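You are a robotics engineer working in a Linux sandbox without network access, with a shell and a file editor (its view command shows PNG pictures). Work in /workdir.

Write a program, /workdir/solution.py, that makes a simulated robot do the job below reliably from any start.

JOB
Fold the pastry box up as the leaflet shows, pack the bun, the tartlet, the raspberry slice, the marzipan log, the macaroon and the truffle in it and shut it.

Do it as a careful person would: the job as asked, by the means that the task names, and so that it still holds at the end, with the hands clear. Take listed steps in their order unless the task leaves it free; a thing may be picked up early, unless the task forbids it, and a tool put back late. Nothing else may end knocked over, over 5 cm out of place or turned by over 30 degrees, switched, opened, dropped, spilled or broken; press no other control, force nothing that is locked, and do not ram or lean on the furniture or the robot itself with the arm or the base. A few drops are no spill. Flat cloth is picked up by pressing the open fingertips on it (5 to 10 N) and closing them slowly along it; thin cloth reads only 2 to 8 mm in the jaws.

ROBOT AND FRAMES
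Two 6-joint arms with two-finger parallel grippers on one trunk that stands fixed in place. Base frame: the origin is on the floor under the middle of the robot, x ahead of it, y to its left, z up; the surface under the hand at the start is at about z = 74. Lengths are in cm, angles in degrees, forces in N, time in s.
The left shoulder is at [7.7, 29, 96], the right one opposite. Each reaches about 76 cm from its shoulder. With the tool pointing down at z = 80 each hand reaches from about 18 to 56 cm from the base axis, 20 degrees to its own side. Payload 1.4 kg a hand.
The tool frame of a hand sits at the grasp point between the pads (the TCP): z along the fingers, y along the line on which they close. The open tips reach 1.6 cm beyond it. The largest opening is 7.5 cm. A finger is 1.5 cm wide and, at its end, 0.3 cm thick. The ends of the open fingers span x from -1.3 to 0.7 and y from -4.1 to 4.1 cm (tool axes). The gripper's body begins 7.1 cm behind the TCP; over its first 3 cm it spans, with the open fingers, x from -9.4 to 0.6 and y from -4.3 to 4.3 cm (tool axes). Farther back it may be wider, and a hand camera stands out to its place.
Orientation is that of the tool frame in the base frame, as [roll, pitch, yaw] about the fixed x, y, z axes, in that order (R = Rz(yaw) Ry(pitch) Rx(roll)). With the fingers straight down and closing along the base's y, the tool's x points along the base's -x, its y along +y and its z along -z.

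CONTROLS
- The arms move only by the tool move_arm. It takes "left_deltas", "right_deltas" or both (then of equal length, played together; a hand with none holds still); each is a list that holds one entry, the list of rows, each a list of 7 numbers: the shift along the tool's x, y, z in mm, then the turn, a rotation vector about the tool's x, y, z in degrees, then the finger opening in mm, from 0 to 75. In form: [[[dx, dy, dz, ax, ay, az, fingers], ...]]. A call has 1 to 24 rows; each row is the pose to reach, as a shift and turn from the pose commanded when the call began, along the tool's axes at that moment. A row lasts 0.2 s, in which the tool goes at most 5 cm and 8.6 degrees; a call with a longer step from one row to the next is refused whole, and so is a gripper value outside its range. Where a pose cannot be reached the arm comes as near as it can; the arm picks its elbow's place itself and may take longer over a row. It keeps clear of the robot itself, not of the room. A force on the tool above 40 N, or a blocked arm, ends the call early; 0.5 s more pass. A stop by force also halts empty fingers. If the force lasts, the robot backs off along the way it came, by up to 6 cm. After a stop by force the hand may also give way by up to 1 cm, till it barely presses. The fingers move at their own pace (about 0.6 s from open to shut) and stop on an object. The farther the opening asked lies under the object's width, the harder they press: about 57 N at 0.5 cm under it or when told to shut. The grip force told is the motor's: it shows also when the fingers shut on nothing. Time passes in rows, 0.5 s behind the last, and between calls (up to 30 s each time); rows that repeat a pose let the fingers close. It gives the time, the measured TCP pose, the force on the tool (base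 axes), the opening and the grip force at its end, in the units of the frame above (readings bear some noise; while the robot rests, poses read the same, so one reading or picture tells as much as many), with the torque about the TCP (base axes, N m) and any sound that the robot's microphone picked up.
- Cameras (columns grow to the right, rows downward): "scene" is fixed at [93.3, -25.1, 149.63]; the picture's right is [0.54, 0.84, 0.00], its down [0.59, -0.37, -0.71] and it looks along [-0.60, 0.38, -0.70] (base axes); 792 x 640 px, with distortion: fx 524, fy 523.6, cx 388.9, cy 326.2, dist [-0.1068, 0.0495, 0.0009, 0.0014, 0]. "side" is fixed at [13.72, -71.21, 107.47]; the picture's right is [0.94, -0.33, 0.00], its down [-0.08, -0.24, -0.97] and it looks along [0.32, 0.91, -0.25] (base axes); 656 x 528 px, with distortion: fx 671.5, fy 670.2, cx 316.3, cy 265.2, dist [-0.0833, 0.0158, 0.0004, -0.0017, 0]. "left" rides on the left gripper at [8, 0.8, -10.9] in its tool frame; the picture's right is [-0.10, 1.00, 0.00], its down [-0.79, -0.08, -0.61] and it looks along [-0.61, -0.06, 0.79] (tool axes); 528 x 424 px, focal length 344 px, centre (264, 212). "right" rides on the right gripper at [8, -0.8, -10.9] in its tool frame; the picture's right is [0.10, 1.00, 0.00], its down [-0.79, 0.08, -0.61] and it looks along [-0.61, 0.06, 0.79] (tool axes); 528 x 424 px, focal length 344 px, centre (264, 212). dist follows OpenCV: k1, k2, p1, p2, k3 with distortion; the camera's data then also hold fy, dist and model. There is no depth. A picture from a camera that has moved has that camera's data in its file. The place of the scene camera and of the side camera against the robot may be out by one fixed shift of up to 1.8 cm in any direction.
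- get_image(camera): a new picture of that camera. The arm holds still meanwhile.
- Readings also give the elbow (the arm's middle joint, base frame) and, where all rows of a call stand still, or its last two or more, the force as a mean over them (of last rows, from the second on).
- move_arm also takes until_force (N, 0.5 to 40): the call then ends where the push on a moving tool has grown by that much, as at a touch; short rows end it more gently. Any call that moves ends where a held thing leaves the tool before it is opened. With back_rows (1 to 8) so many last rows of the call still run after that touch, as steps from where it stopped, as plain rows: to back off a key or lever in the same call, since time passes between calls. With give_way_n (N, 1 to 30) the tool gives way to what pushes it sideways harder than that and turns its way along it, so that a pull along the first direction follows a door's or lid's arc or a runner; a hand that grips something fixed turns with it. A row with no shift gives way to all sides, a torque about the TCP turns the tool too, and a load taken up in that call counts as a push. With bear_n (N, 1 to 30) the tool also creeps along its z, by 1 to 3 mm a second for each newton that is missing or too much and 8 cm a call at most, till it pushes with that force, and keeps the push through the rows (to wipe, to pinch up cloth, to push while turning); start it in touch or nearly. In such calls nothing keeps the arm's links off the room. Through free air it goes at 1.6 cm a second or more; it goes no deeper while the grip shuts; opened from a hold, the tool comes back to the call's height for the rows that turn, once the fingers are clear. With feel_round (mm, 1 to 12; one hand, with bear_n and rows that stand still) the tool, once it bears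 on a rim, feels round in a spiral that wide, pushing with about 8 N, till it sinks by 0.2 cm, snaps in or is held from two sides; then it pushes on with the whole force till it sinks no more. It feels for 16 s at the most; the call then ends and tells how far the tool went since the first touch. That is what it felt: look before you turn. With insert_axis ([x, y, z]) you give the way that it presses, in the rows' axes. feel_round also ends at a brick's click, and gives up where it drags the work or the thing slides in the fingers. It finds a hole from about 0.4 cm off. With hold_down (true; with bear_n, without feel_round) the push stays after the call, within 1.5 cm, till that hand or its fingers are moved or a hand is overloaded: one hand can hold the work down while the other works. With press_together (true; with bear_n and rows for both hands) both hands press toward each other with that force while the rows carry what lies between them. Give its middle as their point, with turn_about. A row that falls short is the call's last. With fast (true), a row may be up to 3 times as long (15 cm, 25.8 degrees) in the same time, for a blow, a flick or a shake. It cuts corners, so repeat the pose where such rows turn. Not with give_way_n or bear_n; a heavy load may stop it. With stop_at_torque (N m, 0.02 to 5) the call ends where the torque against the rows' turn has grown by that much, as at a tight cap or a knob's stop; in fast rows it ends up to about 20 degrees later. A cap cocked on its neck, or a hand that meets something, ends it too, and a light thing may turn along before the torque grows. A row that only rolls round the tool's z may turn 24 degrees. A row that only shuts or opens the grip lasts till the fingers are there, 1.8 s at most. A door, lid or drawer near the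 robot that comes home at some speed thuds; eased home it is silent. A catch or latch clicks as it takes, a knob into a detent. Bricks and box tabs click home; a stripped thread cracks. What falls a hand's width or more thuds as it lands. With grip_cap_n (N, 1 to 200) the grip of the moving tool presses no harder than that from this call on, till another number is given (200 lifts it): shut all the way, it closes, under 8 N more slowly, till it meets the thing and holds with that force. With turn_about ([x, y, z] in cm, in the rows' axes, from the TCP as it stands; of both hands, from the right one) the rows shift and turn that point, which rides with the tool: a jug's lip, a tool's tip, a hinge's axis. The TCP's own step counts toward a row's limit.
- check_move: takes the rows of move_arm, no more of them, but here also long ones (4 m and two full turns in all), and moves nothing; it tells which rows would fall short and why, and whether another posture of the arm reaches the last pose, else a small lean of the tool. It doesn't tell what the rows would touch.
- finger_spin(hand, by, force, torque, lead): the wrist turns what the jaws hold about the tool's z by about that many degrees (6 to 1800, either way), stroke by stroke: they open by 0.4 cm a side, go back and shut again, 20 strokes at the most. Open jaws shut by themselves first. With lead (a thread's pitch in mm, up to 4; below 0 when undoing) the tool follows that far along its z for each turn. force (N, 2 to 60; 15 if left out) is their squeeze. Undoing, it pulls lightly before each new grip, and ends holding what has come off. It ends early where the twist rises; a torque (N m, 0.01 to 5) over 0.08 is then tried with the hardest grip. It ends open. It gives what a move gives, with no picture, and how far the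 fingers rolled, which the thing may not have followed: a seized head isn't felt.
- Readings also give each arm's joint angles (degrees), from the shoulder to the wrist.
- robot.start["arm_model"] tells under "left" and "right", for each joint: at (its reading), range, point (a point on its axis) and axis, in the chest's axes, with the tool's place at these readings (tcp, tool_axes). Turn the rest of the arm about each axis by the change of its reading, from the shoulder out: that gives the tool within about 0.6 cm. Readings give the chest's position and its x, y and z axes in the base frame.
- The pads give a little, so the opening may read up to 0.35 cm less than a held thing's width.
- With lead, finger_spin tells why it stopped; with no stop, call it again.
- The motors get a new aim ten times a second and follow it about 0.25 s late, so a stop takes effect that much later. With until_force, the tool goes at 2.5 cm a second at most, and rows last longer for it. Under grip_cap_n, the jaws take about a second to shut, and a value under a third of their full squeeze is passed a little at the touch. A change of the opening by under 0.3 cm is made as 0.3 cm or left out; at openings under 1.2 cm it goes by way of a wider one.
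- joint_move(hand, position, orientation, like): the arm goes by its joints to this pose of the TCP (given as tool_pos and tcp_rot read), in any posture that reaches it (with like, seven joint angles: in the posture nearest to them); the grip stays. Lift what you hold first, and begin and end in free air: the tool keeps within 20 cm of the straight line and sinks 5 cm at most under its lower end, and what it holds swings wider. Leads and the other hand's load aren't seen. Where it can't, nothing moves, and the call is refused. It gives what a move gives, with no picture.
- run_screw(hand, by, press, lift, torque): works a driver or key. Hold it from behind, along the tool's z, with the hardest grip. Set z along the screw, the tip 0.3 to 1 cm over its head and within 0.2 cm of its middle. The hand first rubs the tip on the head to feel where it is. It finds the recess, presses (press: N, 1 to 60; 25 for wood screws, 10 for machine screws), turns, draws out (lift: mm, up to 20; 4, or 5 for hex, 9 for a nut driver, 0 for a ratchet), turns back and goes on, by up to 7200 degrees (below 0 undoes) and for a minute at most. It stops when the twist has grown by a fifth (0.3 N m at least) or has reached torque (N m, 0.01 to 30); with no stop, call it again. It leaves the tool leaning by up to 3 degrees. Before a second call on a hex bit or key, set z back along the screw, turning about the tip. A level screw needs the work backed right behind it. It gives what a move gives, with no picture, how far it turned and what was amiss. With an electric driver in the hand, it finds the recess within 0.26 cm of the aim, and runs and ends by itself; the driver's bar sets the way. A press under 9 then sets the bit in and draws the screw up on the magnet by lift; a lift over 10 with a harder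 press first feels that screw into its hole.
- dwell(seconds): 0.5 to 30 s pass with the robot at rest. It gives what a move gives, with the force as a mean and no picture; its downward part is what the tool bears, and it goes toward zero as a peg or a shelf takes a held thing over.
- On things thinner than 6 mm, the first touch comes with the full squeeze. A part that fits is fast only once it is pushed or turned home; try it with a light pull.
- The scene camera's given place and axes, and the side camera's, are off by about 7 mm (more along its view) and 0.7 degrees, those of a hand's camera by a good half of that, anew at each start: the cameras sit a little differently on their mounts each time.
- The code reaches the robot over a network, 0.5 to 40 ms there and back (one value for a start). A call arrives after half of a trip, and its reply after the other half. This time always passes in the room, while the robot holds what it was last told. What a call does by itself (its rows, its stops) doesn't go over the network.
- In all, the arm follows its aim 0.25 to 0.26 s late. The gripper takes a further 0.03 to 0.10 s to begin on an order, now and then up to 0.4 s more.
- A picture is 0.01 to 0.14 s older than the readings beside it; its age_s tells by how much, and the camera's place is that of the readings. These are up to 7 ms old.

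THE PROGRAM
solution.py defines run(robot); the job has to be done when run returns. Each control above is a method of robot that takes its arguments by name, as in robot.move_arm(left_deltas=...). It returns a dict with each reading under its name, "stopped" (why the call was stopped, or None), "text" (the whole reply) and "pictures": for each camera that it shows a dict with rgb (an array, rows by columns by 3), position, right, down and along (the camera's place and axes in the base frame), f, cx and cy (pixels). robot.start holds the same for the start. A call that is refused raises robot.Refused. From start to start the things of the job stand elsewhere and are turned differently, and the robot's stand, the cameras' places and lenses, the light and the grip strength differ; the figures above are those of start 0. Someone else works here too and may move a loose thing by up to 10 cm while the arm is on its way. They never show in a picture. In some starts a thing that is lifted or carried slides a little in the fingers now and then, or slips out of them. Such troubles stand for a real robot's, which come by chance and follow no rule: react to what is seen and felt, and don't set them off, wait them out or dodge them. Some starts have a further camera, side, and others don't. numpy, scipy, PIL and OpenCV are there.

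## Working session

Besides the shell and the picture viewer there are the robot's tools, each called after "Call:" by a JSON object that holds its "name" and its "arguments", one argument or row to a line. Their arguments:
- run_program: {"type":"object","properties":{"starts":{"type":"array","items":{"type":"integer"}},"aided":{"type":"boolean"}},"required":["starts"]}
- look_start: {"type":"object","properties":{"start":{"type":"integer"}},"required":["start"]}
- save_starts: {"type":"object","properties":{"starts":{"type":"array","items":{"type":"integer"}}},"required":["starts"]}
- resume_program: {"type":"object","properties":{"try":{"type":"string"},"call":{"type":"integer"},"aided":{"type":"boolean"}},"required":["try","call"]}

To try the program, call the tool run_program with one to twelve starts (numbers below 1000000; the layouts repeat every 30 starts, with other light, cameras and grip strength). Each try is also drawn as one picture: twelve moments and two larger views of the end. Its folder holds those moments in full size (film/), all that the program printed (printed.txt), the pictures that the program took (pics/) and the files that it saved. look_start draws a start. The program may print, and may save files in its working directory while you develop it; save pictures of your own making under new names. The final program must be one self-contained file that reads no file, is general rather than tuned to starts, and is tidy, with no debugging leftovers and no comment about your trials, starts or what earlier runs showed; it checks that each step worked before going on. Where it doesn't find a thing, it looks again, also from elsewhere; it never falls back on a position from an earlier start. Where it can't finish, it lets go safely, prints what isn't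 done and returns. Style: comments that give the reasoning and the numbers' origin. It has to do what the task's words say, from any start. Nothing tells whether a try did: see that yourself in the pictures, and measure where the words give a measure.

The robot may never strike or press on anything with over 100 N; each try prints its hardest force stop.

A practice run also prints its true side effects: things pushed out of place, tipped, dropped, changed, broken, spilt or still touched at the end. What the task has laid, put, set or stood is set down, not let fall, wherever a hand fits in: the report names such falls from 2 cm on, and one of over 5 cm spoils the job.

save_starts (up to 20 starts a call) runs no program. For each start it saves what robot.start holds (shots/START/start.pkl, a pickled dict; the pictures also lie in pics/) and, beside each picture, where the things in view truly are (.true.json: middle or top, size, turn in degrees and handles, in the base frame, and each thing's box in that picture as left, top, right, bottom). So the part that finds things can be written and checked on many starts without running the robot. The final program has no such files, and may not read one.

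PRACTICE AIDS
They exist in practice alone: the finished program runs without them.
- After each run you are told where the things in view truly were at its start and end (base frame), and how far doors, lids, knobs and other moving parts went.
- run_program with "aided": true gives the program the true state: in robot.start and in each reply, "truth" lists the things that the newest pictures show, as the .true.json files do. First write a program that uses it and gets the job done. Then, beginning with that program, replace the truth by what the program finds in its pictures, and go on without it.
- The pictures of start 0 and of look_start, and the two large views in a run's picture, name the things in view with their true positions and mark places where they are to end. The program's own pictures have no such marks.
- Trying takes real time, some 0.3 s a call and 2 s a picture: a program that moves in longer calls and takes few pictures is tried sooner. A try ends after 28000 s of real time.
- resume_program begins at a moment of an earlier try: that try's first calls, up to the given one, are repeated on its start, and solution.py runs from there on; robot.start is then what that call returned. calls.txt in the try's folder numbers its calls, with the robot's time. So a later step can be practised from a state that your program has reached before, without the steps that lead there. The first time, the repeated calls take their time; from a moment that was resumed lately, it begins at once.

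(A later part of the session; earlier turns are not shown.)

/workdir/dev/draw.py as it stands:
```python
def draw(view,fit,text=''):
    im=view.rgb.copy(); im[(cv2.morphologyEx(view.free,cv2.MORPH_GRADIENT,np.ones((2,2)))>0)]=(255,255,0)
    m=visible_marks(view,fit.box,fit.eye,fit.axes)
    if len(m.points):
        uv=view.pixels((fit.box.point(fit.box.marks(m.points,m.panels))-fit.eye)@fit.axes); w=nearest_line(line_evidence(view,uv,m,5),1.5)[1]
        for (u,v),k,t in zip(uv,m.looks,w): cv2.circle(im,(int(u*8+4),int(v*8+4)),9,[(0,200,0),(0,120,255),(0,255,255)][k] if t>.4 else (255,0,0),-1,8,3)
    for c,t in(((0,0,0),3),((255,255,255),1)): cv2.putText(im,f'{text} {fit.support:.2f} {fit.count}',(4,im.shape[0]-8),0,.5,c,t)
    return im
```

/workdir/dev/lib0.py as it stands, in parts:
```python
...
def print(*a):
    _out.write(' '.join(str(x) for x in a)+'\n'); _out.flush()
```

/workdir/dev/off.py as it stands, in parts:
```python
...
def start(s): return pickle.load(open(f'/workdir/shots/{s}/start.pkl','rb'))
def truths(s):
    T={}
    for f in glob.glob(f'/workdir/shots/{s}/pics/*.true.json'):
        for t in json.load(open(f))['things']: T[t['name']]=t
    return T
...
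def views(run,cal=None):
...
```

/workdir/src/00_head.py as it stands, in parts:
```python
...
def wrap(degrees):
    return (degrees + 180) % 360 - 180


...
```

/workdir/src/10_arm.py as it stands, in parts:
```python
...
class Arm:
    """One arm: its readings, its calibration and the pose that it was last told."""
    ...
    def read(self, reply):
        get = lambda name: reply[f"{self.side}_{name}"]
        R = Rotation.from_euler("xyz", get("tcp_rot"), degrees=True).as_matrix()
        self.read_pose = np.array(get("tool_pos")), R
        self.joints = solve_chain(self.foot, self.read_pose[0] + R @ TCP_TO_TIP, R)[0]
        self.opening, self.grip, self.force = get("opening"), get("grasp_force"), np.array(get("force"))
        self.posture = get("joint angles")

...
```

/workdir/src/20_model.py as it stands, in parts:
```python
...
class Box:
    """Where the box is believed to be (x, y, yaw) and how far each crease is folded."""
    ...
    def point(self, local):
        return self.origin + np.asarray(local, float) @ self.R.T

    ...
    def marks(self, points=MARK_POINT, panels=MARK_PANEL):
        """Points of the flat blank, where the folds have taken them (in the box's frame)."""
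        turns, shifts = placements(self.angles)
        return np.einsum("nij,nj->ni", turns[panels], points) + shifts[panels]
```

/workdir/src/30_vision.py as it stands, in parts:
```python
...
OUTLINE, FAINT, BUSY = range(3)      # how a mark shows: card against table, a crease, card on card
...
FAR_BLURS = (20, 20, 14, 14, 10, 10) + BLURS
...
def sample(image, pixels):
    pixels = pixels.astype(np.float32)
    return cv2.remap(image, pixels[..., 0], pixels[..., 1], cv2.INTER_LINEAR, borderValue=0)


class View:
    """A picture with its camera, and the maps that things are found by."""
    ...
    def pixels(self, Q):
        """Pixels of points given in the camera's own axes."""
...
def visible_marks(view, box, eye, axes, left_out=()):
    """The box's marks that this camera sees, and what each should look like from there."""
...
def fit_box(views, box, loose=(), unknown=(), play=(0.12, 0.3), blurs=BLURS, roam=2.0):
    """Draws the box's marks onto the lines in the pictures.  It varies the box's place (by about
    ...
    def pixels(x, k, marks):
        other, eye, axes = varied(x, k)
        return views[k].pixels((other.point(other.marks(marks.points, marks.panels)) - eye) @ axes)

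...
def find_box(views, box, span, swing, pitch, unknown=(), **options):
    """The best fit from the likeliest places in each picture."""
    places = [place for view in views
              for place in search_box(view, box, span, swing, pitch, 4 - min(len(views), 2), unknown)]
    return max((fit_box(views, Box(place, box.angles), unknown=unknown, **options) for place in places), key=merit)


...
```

View /tmp/m.png

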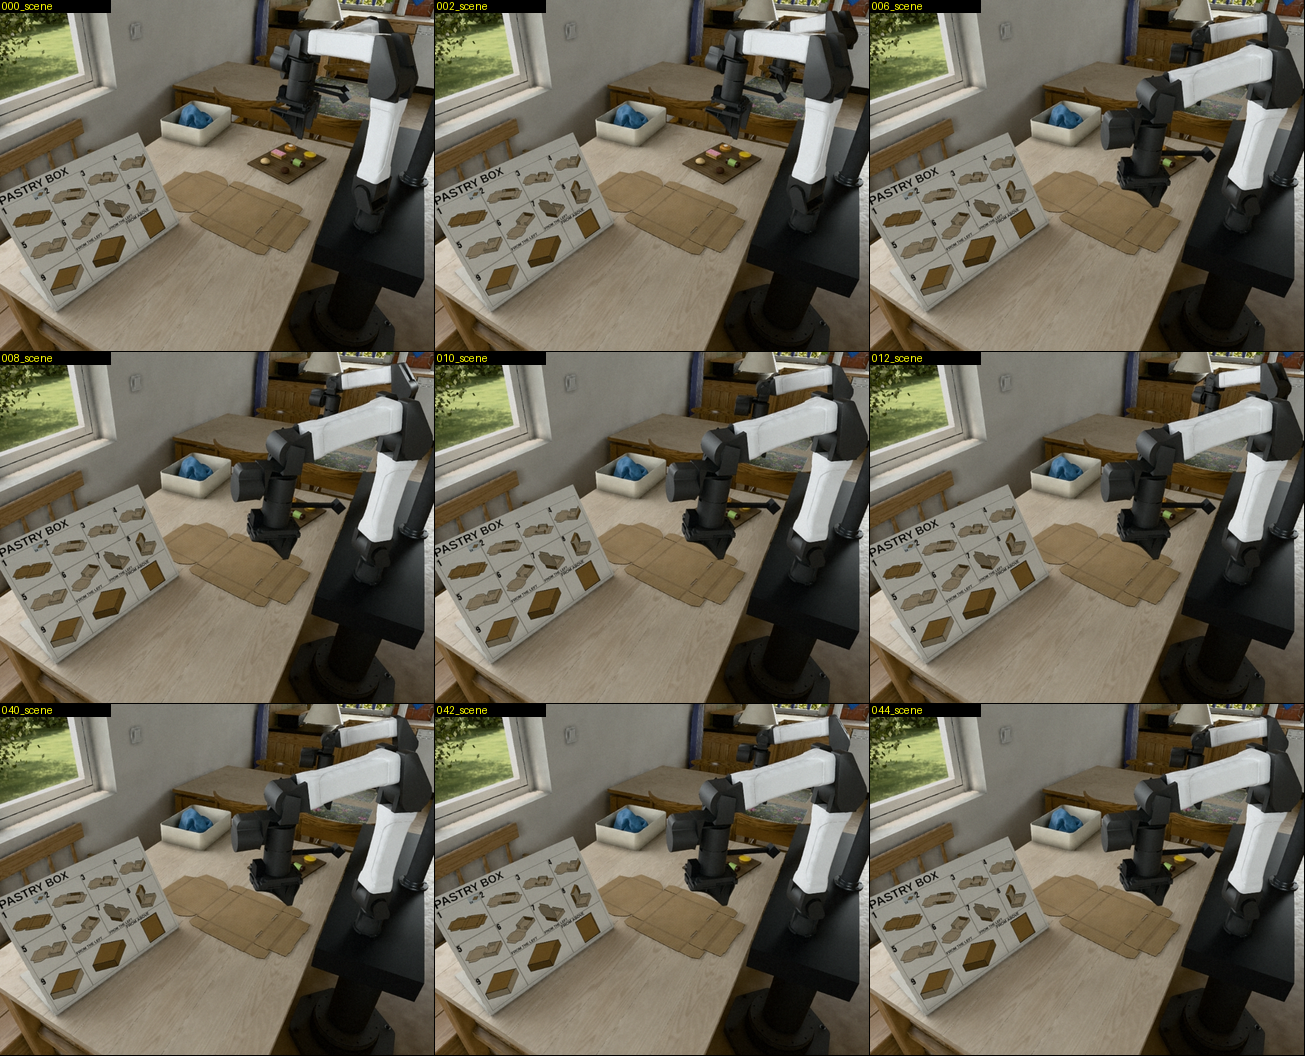

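```bash
cd /workdir; cat src/30_vision.py; cat dev/off.py
```

```text
# ---------------------------------------------------------------------------------- seeing the box

OUTLINE, FAINT, BUSY = range(3)      # how a mark shows: card against table, a crease, card on card
BLURS = 7, 5, 3.5, 2.5, 2, 1.5, 1.5  # how far, in pixels, a mark feels for its line in each round of a fit
FAR_BLURS = (20, 20, 14, 14, 10, 10) + BLURS
Marks = namedtuple("Marks", "points panels normals looks scale")
# A fit holds the first camera with what is known of its pose, the standard errors of the place and
# the loose creases, the marks found and sought on each panel, and the share found of all sought.
Fit = namedtuple("Fit", "box eye axes information doubt found support count")


def sample(image, pixels):
    pixels = pixels.astype(np.float32)
    return cv2.remap(image, pixels[..., 0], pixels[..., 1], cv2.INTER_LINEAR, borderValue=0)


class View:
    """A picture with its camera, and the maps that things are found by."""

    def __init__(self, picture, arm=None, others=(), mount=None):
        """`arm` carries the camera, `others` may be in its way, and `mount` is a fixed camera's true pose."""
        self.picture, self.rgb = picture, picture["rgb"]
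        if arm:
            (self.eye, self.axes), self.joints, self.tip = arm.camera(), arm.joints, arm.pose()[0]
        else:
            # The given axes are rounded, so the nearest true turn stands in for them.
            u, _, vt = np.linalg.svd(np.array([picture[k] for k in ("right", "down", "along")], float).T)
            self.eye, self.axes = mount or (np.array(picture["position"], float), u @ vt)
        self.free = self.clear_of_arms(arm, others)
        image = self.rgb.astype(np.float32) + 4
        smooth = cv2.GaussianBlur(image, (0, 0), 0.9)
        # The cameras deepen dark colours, each by its own amount; adding some grey evens that out.
        red, green, blue = np.moveaxis(np.log(smooth + 26), -1, 0)
        self.colours = np.dstack([(red + green + blue) / 3, red - green, green - blue])
        # log(red / blue) ignores light and shade; card stands about 0.27 above the table in it.
        self.tan = np.log(smooth[..., 0] / smooth[..., 2])
        self.light = np.log(cv2.GaussianBlur(image.mean(2), (0, 0), 0.6))
        # The flutes in a cut edge show as dark dashes, which make the picture busy there.
        slopes = cv2.Sobel(self.light, -1, 1, 0) ** 2 + cv2.Sobel(self.light, -1, 0, 1) ** 2
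        self.busy = np.sqrt(cv2.GaussianBlur(slopes, (0, 0), 1.3)) / 8

    def clear_of_arms(self, rider, others):
        """1 where no part of the robot is in the way.  A hand's body fills the last quarter of its own picture."""
        mask = np.zeros(self.rgb.shape[:2], np.uint8)
        parts = TRUNK + [part for arm in others for part in arm.parts()]
        if rider:
            mask[int(0.77 * len(mask)):] = 1
            parts += rider.parts()[:2]
        for part in parts:
            part = part[(part - self.eye) @ self.axes[:, 2] > 2]
            if len(part) > 2:
                cv2.fillConvexPoly(mask, cv2.convexHull(np.int32(self.project(part))), 1)
        return 1 - cv2.dilate(mask, np.ones((17, 17), np.uint8)).astype(np.float32)

    def pixels(self, Q):
        """Pixels of points given in the camera's own axes."""
        depth, p = np.maximum(Q[..., 2], 1e-3), self.picture
        x, y = Q[..., 0] / depth, Q[..., 1] / depth
        if "dist" in p:
            k1, k2, p1, p2, k3 = p["dist"]
            r2 = np.minimum(x * x + y * y, 1.3)           # the polynomial holds only within the picture
            gain = 1 + r2 * (k1 + r2 * (k2 + r2 * k3))
            x, y = x * gain + 2 * p1 * x * y + p2 * (r2 + 2 * x * x), y * gain + p1 * (r2 + 2 * y * y) + 2 * p2 * x * y
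        return np.stack([p["f"] * x + p["cx"] - 0.5, p.get("fy", p["f"]) * y + p["cy"] - 0.5], -1)

    def project(self, points):
        return self.pixels((points - self.eye) @ self.axes)


def flat_marks(box):
    return np.array([abs(box.angles[name]) < 12 for name in NAMES])[MARK_PANEL]


def outline_of(box, eye):
    """The marks, the way off each across the line of sight, and whether the mark is part of the outline:
    an edge or a folded crease, beside which a ray meets no panel (all in the box's frame)."""
    turns, shifts = placements(box.angles)
    P, along = box.marks(), np.einsum("nij,nj->ni", turns[MARK_PANEL], MARK_ALONG)
    beside, outward = np.cross(along, P - eye), np.cross(along, turns[MARK_PANEL, :, 2])
    beside *= (np.sign((beside * outward).sum(1)) / np.linalg.norm(beside, axis=1))[:, None]
    open_beside = np.isinf(ray_hits(eye, P + 0.6 * beside, turns, shifts).min(0))
    return P, beside, open_beside & ((MARK_KIND == CUT) | ~flat_marks(box))


def visible_marks(view, box, eye, axes, left_out=()):
    """The box's marks that this camera sees, and what each should look like from there."""
    eye, axes = (eye - box.origin) @ box.R, box.R.T @ axes
    turns, shifts = placements(box.angles)
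    P, _, alone = outline_of(box, eye)
    along, normal = np.einsum("nij,nj->ni", turns[MARK_PANEL], MARK_ALONG), turns[MARK_PANEL, :, 2]
    project = lambda points: view.pixels((points - eye) @ axes)
    uv, distance = project(P), np.linalg.norm(P - eye, axis=1)
    scale = view.picture["f"] / distance                                   # pixels to the cm
    run = project(P + 0.1 * along) - uv
    length = np.linalg.norm(run, axis=1) + 1e-9
    normals = np.c_[run[:, 1], -run[:, 0]] / length[:, None]
    across = ((project(P + 0.1 * np.cross(along, normal)) - uv) * normals).sum(1)
    normals *= np.where(across < 0, -1, 1)[:, None]
    facing = np.sign(((eye - P) * normal).sum(1))

    hits = ray_hits(eye, P + normal * (facing * HALF_CARD)[:, None], turns, shifts)
    hits[MARK_PANEL, np.arange(len(P))] = np.inf
    seen = (hits.min(0) > 1 - 0.45 / distance) & (length > 0.03 * scale) & (sample(view.free, uv[None])[0] > 0.9)
    flat_crease = (MARK_KIND == CREASE) & flat_marks(box) & (facing > 0) & (abs(across) > 0.04 * scale)
    seen &= alone | np.isin(MARK_KIND, (CUT, SLOT)) | flat_crease
    seen &= ~np.isin(MARK_PANEL, left_out)

    looks = np.where(alone, OUTLINE, np.where(MARK_KIND == CREASE, FAINT, BUSY))
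    outer_face = np.sign(((project(P + 0.1 * normal) - uv) * normals).sum(1))
    lift = HALF_CARD * np.where(looks == OUTLINE, outer_face, np.where(MARK_KIND == CUT, 0, facing))
    return Marks(*(a[seen] for a in (MARK_POINT + np.outer(lift, UP), MARK_PANEL, normals, looks, scale)))


def line_evidence(view, uv, marks, reach):
    """How much each pixel within reach along each mark's normal looks like that mark, 0 to 1."""
    pad = 9
    offsets = np.arange(-reach - pad, reach + pad + 1)
    line = uv[:, None] + offsets[None, :, None] * marks.normals[:, None]
    sideways = (0.12 * marks.scale[:, None] * np.c_[-marks.normals[:, 1], marks.normals[:, 0]])[:, None]
    strip = lambda image: sum(sample(image, line + k * sideways) for k in range(-2, 3)) / 5
    at = lambda a, k: a[:, pad + k:a.shape[1] - pad + k]

    tan, busy, light = strip(view.tan), strip(view.busy), cv2.blur(strip(view.light), (3, 1))
    step = (at(tan, -2) + at(tan, -1) / 2 - at(tan, 1) / 2 - at(tan, 2)) / 1.5
    # The shadow under a raised flap is browner than the card.  It fades out slowly, which is no edge,
    # and against it the true edge shows as a drop in light.
    step -= np.maximum(np.minimum(at(tan, -7) - at(tan, -3), at(tan, 3) - at(tan, 7)), 0)
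    step = np.maximum(step, (at(light, -3) - at(light, 0) - 0.25) * 0.3)
    width = np.clip(np.round(0.4 * marks.scale), 2, 7).astype(int)[:, None]      # half a crease's width
    columns = np.arange(pad, len(offsets) - pad)[None]
    dip = np.minimum(*(np.take_along_axis(light, columns + s * width, 1) for s in (1, -1))) - at(light, 0)
    dashes = at(busy, 0) - np.minimum(at(busy, -5), at(busy, 5)) / 2
    # Each is scaled by about half of what a true line gives; a dip over 0.2 is a slot, not a crease.
    strength = np.choose(marks.looks[:, None], [step / 0.15, np.where(dip < 0.2, dip / 0.06, 0), dashes / 0.045])
    strength = (np.maximum(strength, 0) ** 2).astype(np.float32)
    peak = cv2.dilate(strength, np.ones((1, 7), np.uint8))
    free = cv2.erode(strip(view.free), np.ones((1, 7), np.uint8))
    return strength ** 2 / ((1 + peak) * (peak + 1e-6)) * (at(free, 0) > 0.95)


def nearest_line(evidence, blur):
    """The offset of the line within about `blur` pixels of each mark, and the trust in it."""
    offsets = np.arange(evidence.shape[1]) - evidence.shape[1] // 2
    weights = evidence * np.exp(-0.5 * (offsets / blur) ** 2)
    total = weights.sum(1)
    return (weights * offsets).sum(1) / (total + 1e-9), total / (total + 0.35 + 0.02 * blur)


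def fit_box(views, box, loose=(), unknown=(), play=(0.12, 0.3), blurs=BLURS, roam=2.0):
    """Draws the box's marks onto the lines in the pictures.  It varies the box's place (by about
    `roam` cm), the loose creases and, by `play` (cm, degrees), each camera.  What hangs on an unknown
    crease is left out."""
    own = 3 + len(loose)
    spread = np.r_[[roam, roam, 3 * roam], [4 if name in ("wall top", "inner wall") else 15 for name in loose],
                   np.tile(np.repeat(play, 3), len(views))]
    left_out = [NAMES.index(name) for name in carried_by(unknown)]

    def varied(x, k):
        other = Box(box.place + x[:3], box.angles)
        other.angles.update({name: box.angles[name] + change for name, change in zip(loose, x[3:])})
        view, (shift, tilt) = views[k], x[own + 6 * k:][:6].reshape(2, 3)
        pivot, R = view.eye + 16 * view.axes[:, 2], turn(tilt, 1)             # about the fingertips
        return other, pivot + shift + R @ (view.eye - pivot), R @ view.axes

    def pixels(x, k, marks):
        other, eye, axes = varied(x, k)
        return views[k].pixels((other.point(other.marks(marks.points, marks.panels)) - eye) @ axes)

    x = np.zeros(len(spread))
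    for blur in blurs:
        information, pull, found = np.zeros((len(x), len(x))), np.zeros(len(x)), np.zeros((len(NAMES), 2))
        for k, view in enumerate(views):
            marks = visible_marks(view, *varied(x, k), left_out)
            if not len(marks.points):
                continue
            uv, J = pixels(x, k, marks), np.zeros((len(marks.points), len(x)))
            offsets, trust = nearest_line(line_evidence(view, uv, marks, int(3 * blur) + 1), blur)
            for i in (*range(own), *range(own + 6 * k, own + 6 * k + 6)):
                J[:, i] = ((pixels(x + 0.01 * np.eye(len(x))[i], k, marks) - uv) * marks.normals).sum(1) / 0.01
            weights = trust * np.array([1, 0.5, 0.4])[marks.looks] / (2 * blur ** 2)
            information, pull = information + J.T @ (J * weights[:, None]), pull + J.T @ (weights * offsets)
            np.add.at(found, marks.panels, np.c_[trust > 0.4, np.ones(len(trust))])
        x = x + np.linalg.solve(information + np.diag(spread ** -2), pull - x / spread ** 2)
    doubt = np.sqrt(np.diag(np.linalg.inv(information + np.diag(spread ** -2))))[:own]
    hit, count = found.sum(0)
    return Fit(*varied(x, 0), information[own:own + 6, own:own + 6], doubt, found, hit / max(count, 20), count)


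def score_box(views, box, unknown, blur):
    """Marks that find their line count for a guess, and those that don't against it."""
    score = 0.0
    for view in views:
        marks = visible_marks(view, box, view.eye, view.axes, [NAMES.index(name) for name in carried_by(unknown)])
        if len(marks.points):
            uv = view.project(box.point(box.marks(marks.points, marks.panels)))
            trust = nearest_line(line_evidence(view, uv, marks, int(3 * blur)), blur)[1]
            score += ((trust - 0.35) * np.array([1, 0.4, 0.7])[marks.looks]).sum()
    return score


def search_box(view, box, span, swing, pitch, keep=3, unknown=()):
    """The likeliest places within span (cm) and swing (degrees), on a grid of that pitch: those where
    card colour lies inside the box's outline and table colour outside it."""
    eye = (view.eye - box.origin) @ box.R if swing < 90 else 100 * UP
    P, beside, alone = outline_of(box, eye)
    chosen = alone & ~np.isin(MARK_PANEL, [NAMES.index(name) for name in carried_by(unknown)])
    chosen = np.flatnonzero(chosen)[::max(1, int(1.5 * pitch))]
    if not len(chosen):
        return [box.place]
    P, out = P[chosen], beside[chosen] * 0.9 * pitch
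    shifts = grid(*[np.arange(-span, span + 0.01, pitch)] * 2, [0.0]).astype(np.float32)
    yaws, scores = box.place[2] + np.arange(-swing, swing + 0.01, 3 * pitch), []
    for yaw in yaws:
        inner, outer = (view.project(np.float32(box.origin + (P + s * out) @ turn(UP, yaw).T) + shifts[:, None])
                        for s in (-1, 1))
        step = sample(view.tan, inner) - sample(view.tan, outer)
        shade = sample(view.light, inner) - sample(view.light, outer)
        like = np.exp(-((step - 0.28) / 0.14) ** 2) * (shade > -0.9) * (shade < 0.25)
        scores.append(((like - 0.25) * sample(view.free, inner) * sample(view.free, outer)).sum(1))
    scores, places = np.array(scores), []
    for _ in range(keep):
        i, k = np.unravel_index(scores.argmax(), scores.shape)
        places.append([*(box.place[:2] + shifts[k, :2]), yaws[i]])
        scores[np.ix_(abs(wrap(yaws - yaws[i])) < 8 * pitch, abs(shifts - shifts[k]).max(1) < 2.5 * pitch)] = -np.inf
    return places


def merit(fit):
    return fit.count * (fit.support - 0.45)


def find_box(views, box, span, swing, pitch, unknown=(), **options):
    """The best fit from the likeliest places in each picture."""
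    places = [place for view in views
              for place in search_box(view, box, span, swing, pitch, 4 - min(len(views), 2), unknown)]
    return max((fit_box(views, Box(place, box.angles), unknown=unknown, **options) for place in places), key=merit)


def best_guess(views, box, guesses, unknown):
    """The box with those crease angles that the pictures bear out best.  The three likeliest of the
    guesses, if they are unlike each other, are refined before they are compared."""
    names = [name for name in guesses[0] if all(name in guess for guess in guesses)]
    boxes = sorted((Box(box.place, {**box.angles, **guess}) for guess in guesses),
                   key=lambda guess: -score_box(views, guess, unknown, 3))
    likely = []
    for guess in boxes:
        if len(likely) < 3 and all(abs(guess.marks() - other.marks()).max() > 0.9 for other in likely):
            likely.append(guess)
    refined = [fit_box(views, guess, names, unknown, (0.01, 0.01), (4, 3, 2), 0.1).box for guess in likely]
    return max(refined, key=lambda guess: score_box(views, guess, unknown, 2))


def make_out(views, box, guesses):
    """Fits the box's place, and for each list of guesses the angles of the creases that all of them name."""
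    groups = [[name for name in group[0] if all(name in guess for guess in group)] for group in guesses]
    creases = sum(groups, [])
    fit = fit_box(views, box, unknown=creases)
    if fit.support < 0.65:
        fit = max(fit, find_box(views, box, 6, 18, 0.7, creases), key=merit)
    box = fit.box
    if fit.support < 0.5:
        return fit
    for k, group in enumerate(guesses):
        box = best_guess(views, box, group, sum(groups[k + 1:], []))
    return fit_box(views, box, creases, blurs=(4, 3, 2, 1.5, 1.5), roam=0.5)


# offline: real modules + helpers
import sys,glob,json,pickle,time,os
exec(''.join(open(f).read() for f in sorted(glob.glob('/workdir/src/*.py'))))
np.set_printoptions(precision=2, suppress=True, linewidth=170)
if os.path.exists('/tmp/m.png'): os.remove('/tmp/m.png')
def start(s): return pickle.load(open(f'/workdir/shots/{s}/start.pkl','rb'))
def truths(s):
    T={}
    for f in glob.glob(f'/workdir/shots/{s}/pics/*.true.json'):
        for t in json.load(open(f))['things']: T[t['name']]=t
    return T
def tile(ims,cols,f=1.,name='/tmp/m.png'):
    H=max(i.shape[0] for i in ims); W=max(i.shape[1] for i in ims); ims=[np.pad(i,((0,H-i.shape[0]),(0,W-i.shape[1]),(0,0))) for i in ims]
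    ims=[cv2.resize(i,None,fx=f,fy=f,interpolation=cv2.INTER_AREA) for i in ims]; ims+=[ims[0]*0]*(-len(ims)%cols)
    cv2.imwrite(name,np.vstack([np.hstack(ims[i:i+cols]) for i in range(0,len(ims),cols)])[...,::-1])
exec(open('/workdir/dev/draw.py').read())
def load(run): return pickle.load(open(glob.glob(f'/workdir/runs/{run}*')[0]+'/log.pkl','rb'))
def tbox(T):
    t=T['pastry box']; b=Box((*t['centre'][:2],t['yaw']))
    for n in NAMES[1:]: b.angles[n]=T.get('pastry box '+n,{}).get('now',0.)
    return b
def views(run,cal=None):
    "yield n,camera,view,true box,arm"
    log=load(run); s=int(glob.glob(f'/workdir/runs/{run}*')[0].split('start')[-1])%30; st=start(s); A={h:Arm(h,st) for h in('left','right')}
    for n,name,k,rep,state,T in log:
        if name=='get_image':
            c=k['camera']; arm=A.get(c)
            if arm: arm.calibration=(state['cal'] if cal is None else log[cal][4]['cal'])[c=='right']
            if n==log[0][0]: continue
            yield n,c,View(rep['pictures'][c],arm,[a for a in A.values() if a is not arm]),(tbox(T) if 'pastry box' in T else None),arm
        elif 'left_tool_pos' in rep:
            for a in A.values(): a.read(rep)
```

```bash
cd /workdir; cat > dev/t74.py <<'E'
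# support of the first scene fit, and the colour step at the blank's outline
exec(open('/workdir/dev/off.py').read())
def step_of(v,fit):
    m=visible_marks(v,fit.box,fit.eye,fit.axes); uv=v.pixels((fit.box.point(fit.box.marks(m.points,m.panels))-fit.eye)@fit.axes); o=m.looks==OUTLINE
    s=lambda k: sample(v.tan,(uv+k*m.normals)[None])[0][o]
    return np.median(s(-2)-s(2)),np.median(s(-4)),np.median(s(4))
for n,c,v,b,arm in views(sys.argv[1]):
    if c=='scene':
        f=find_box([v],Box((40,17,0)),30,180,1.5,play=(0.01,0.01)); g=fit_box([v],f.box,play=(0.8,2),roam=0.01)
        print(n,'sup %.2f n%d'%(f.support,f.count),(f.box.place-b.place).round(1),'free %.2f'%g.support,np.round(step_of(v,f),2))
    elif n<40:
        f=fit_box([v],b,blurs=FAR_BLURS,play=(1,3)); print(n,c,'sup %.2f n%d'%(f.support,f.count),np.round(step_of(v,f),2))
E
python dev/t74.py 116_start4037
```

```text
2 sup 0.42 n560 [0.2 2.9 1.6] free 0.77 [0.05 0.4  0.21]
5 sup 0.46 n519 [0.2 2.8 1.7] free 0.74 [0.05 0.42 0.22]
7 sup 0.45 n519 [0.2 2.8 1.8] free 0.74 [0.07 0.42 0.22]
9 sup 0.44 n519 [0.2 2.8 1.8] free 0.73 [0.06 0.42 0.22]
11 sup 0.45 n519 [0.2 2.8 1.8] free 0.75 [0.06 0.42 0.22]
14 left sup 0.92 n206 [0.2  0.51 0.24]
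16 left sup 0.89 n380 [0.21 0.49 0.22]
18 left sup 0.88 n280 [0.25 0.51 0.23]
20 left sup 0.89 n370 [0.25 0.49 0.15]
22 left sup 0.91 n267 [0.22 0.52 0.23]
24 left sup 0.89 n249 [0.28 0.5  0.14]
26 left sup 0.91 n225 [0.21 0.56 0.28]
28 left sup 0.89 n272 [0.24 0.51 0.19]
30 left sup 0.90 n213 [0.19 0.53 0.26]
33 sup 0.44 n536 [0.2 2.8 1.7] free 0.73 [0.06 0.42 0.22]
35 sup 0.44 n536 [0.2 2.8 1.7] free 0.73 [0.06 0.42 0.22]
37 sup 0.46 n536 [0.2 2.8 1.7] free 0.74 [0.05 0.42 0.22]
```

```bash
cd /workdir; cat > dev/t75.py <<'E'
# first scene fit for every start that has been run or saved
exec(open('/workdir/dev/off.py').read())
from PIL import Image
def step_of(v,fit):
    m=visible_marks(v,fit.box,fit.eye,fit.axes); uv=v.pixels((fit.box.point(fit.box.marks(m.points,m.panels))-fit.eye)@fit.axes); o=m.looks==OUTLINE
    s=lambda k: sample(v.tan,(uv+k*m.normals)[None])[0][o]
    return np.median(s(-2)-s(2))
out=[]
for d in sorted(glob.glob('/workdir/shots/*'),key=lambda d:int(d.split('/')[-1])):
    s=int(d.split('/')[-1])
    if s<int(sys.argv[1]): continue
    st=start(s); A=[Arm(h,st) for h in('left','right')]; v=View(st['pictures']['scene'],None,A); t=truths(s)['pastry box']
    f=find_box([v],Box((40,17,0)),30,180,1.5,play=(0.01,0.01)); e=f.box.place-[*t['centre'][:2],t['yaw']]; e[2]=wrap(e[2])
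    out.append((round(f.support,2),s,int(f.count),round(float(step_of(v,f)),2),round(float(abs(e*[1,1,.3]).max()),1)))
print(len(out),sorted(out)[:14]); print(np.percentile([o[0] for o in out],[10,50,90]),np.percentile([o[3] for o in out],[0,10,50,90]),'wrong',[o for o in out if o[4]>4])
E
ls shots | wc -l; ls shots | sort -n | tr '\n' ' '; time python dev/t75.py 0
```

```text
70
0 1 2 3 4 5 6 7 8 9 10 11 12 13 14 15 16 17 18 19 20 21 22 23 24 25 26 27 28 29 100 101 102 103 104 105 106 107 108 109 110 111 112 113 114 115 116 117 118 119 120 121 122 123 124 125 126 127 128 129 130 131 132 133 134 135 136 137 138 139 70 [(np.float64(0.5), 139, 547, 0.08, 0.4), (np.float64(0.51), 23, 560, 0.14, 4.4), (np.float64(0.58), 113, 523, 0.13, 3.3), (np.float64(0.59), 17, 544, 0.17, 1.6), (np.float64(0.59), 137, 560, 0.14, 2.7), (np.float64(0.64), 122, 560, 0.21, 1.5), (np.float64(0.64), 129, 506, 0.21, 1.5), (np.float64(0.65), 20, 560, 0.17, 2.7), (np.float64(0.65), 111, 560, 0.2, 1.5), (np.float64(0.65), 123, 534, 0.17, 2.5), (np.float64(0.65), 135, 560, 0.24, 1.4), (np.float64(0.66), 8, 508, 0.22, 1.1), (np.float64(0.66), 11, 536, 0.24, 2.2), (np.float64(0.66), 100, 528, 0.24, 1.2)]
[0.65 0.75 0.85] [0.08 0.16 0.21 0.26] wrong [(np.float64(0.51), 23, 560, 0.14, 4.4)]
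real	1m45.603s
user	1m55.578s
sys	0m6.708s
```

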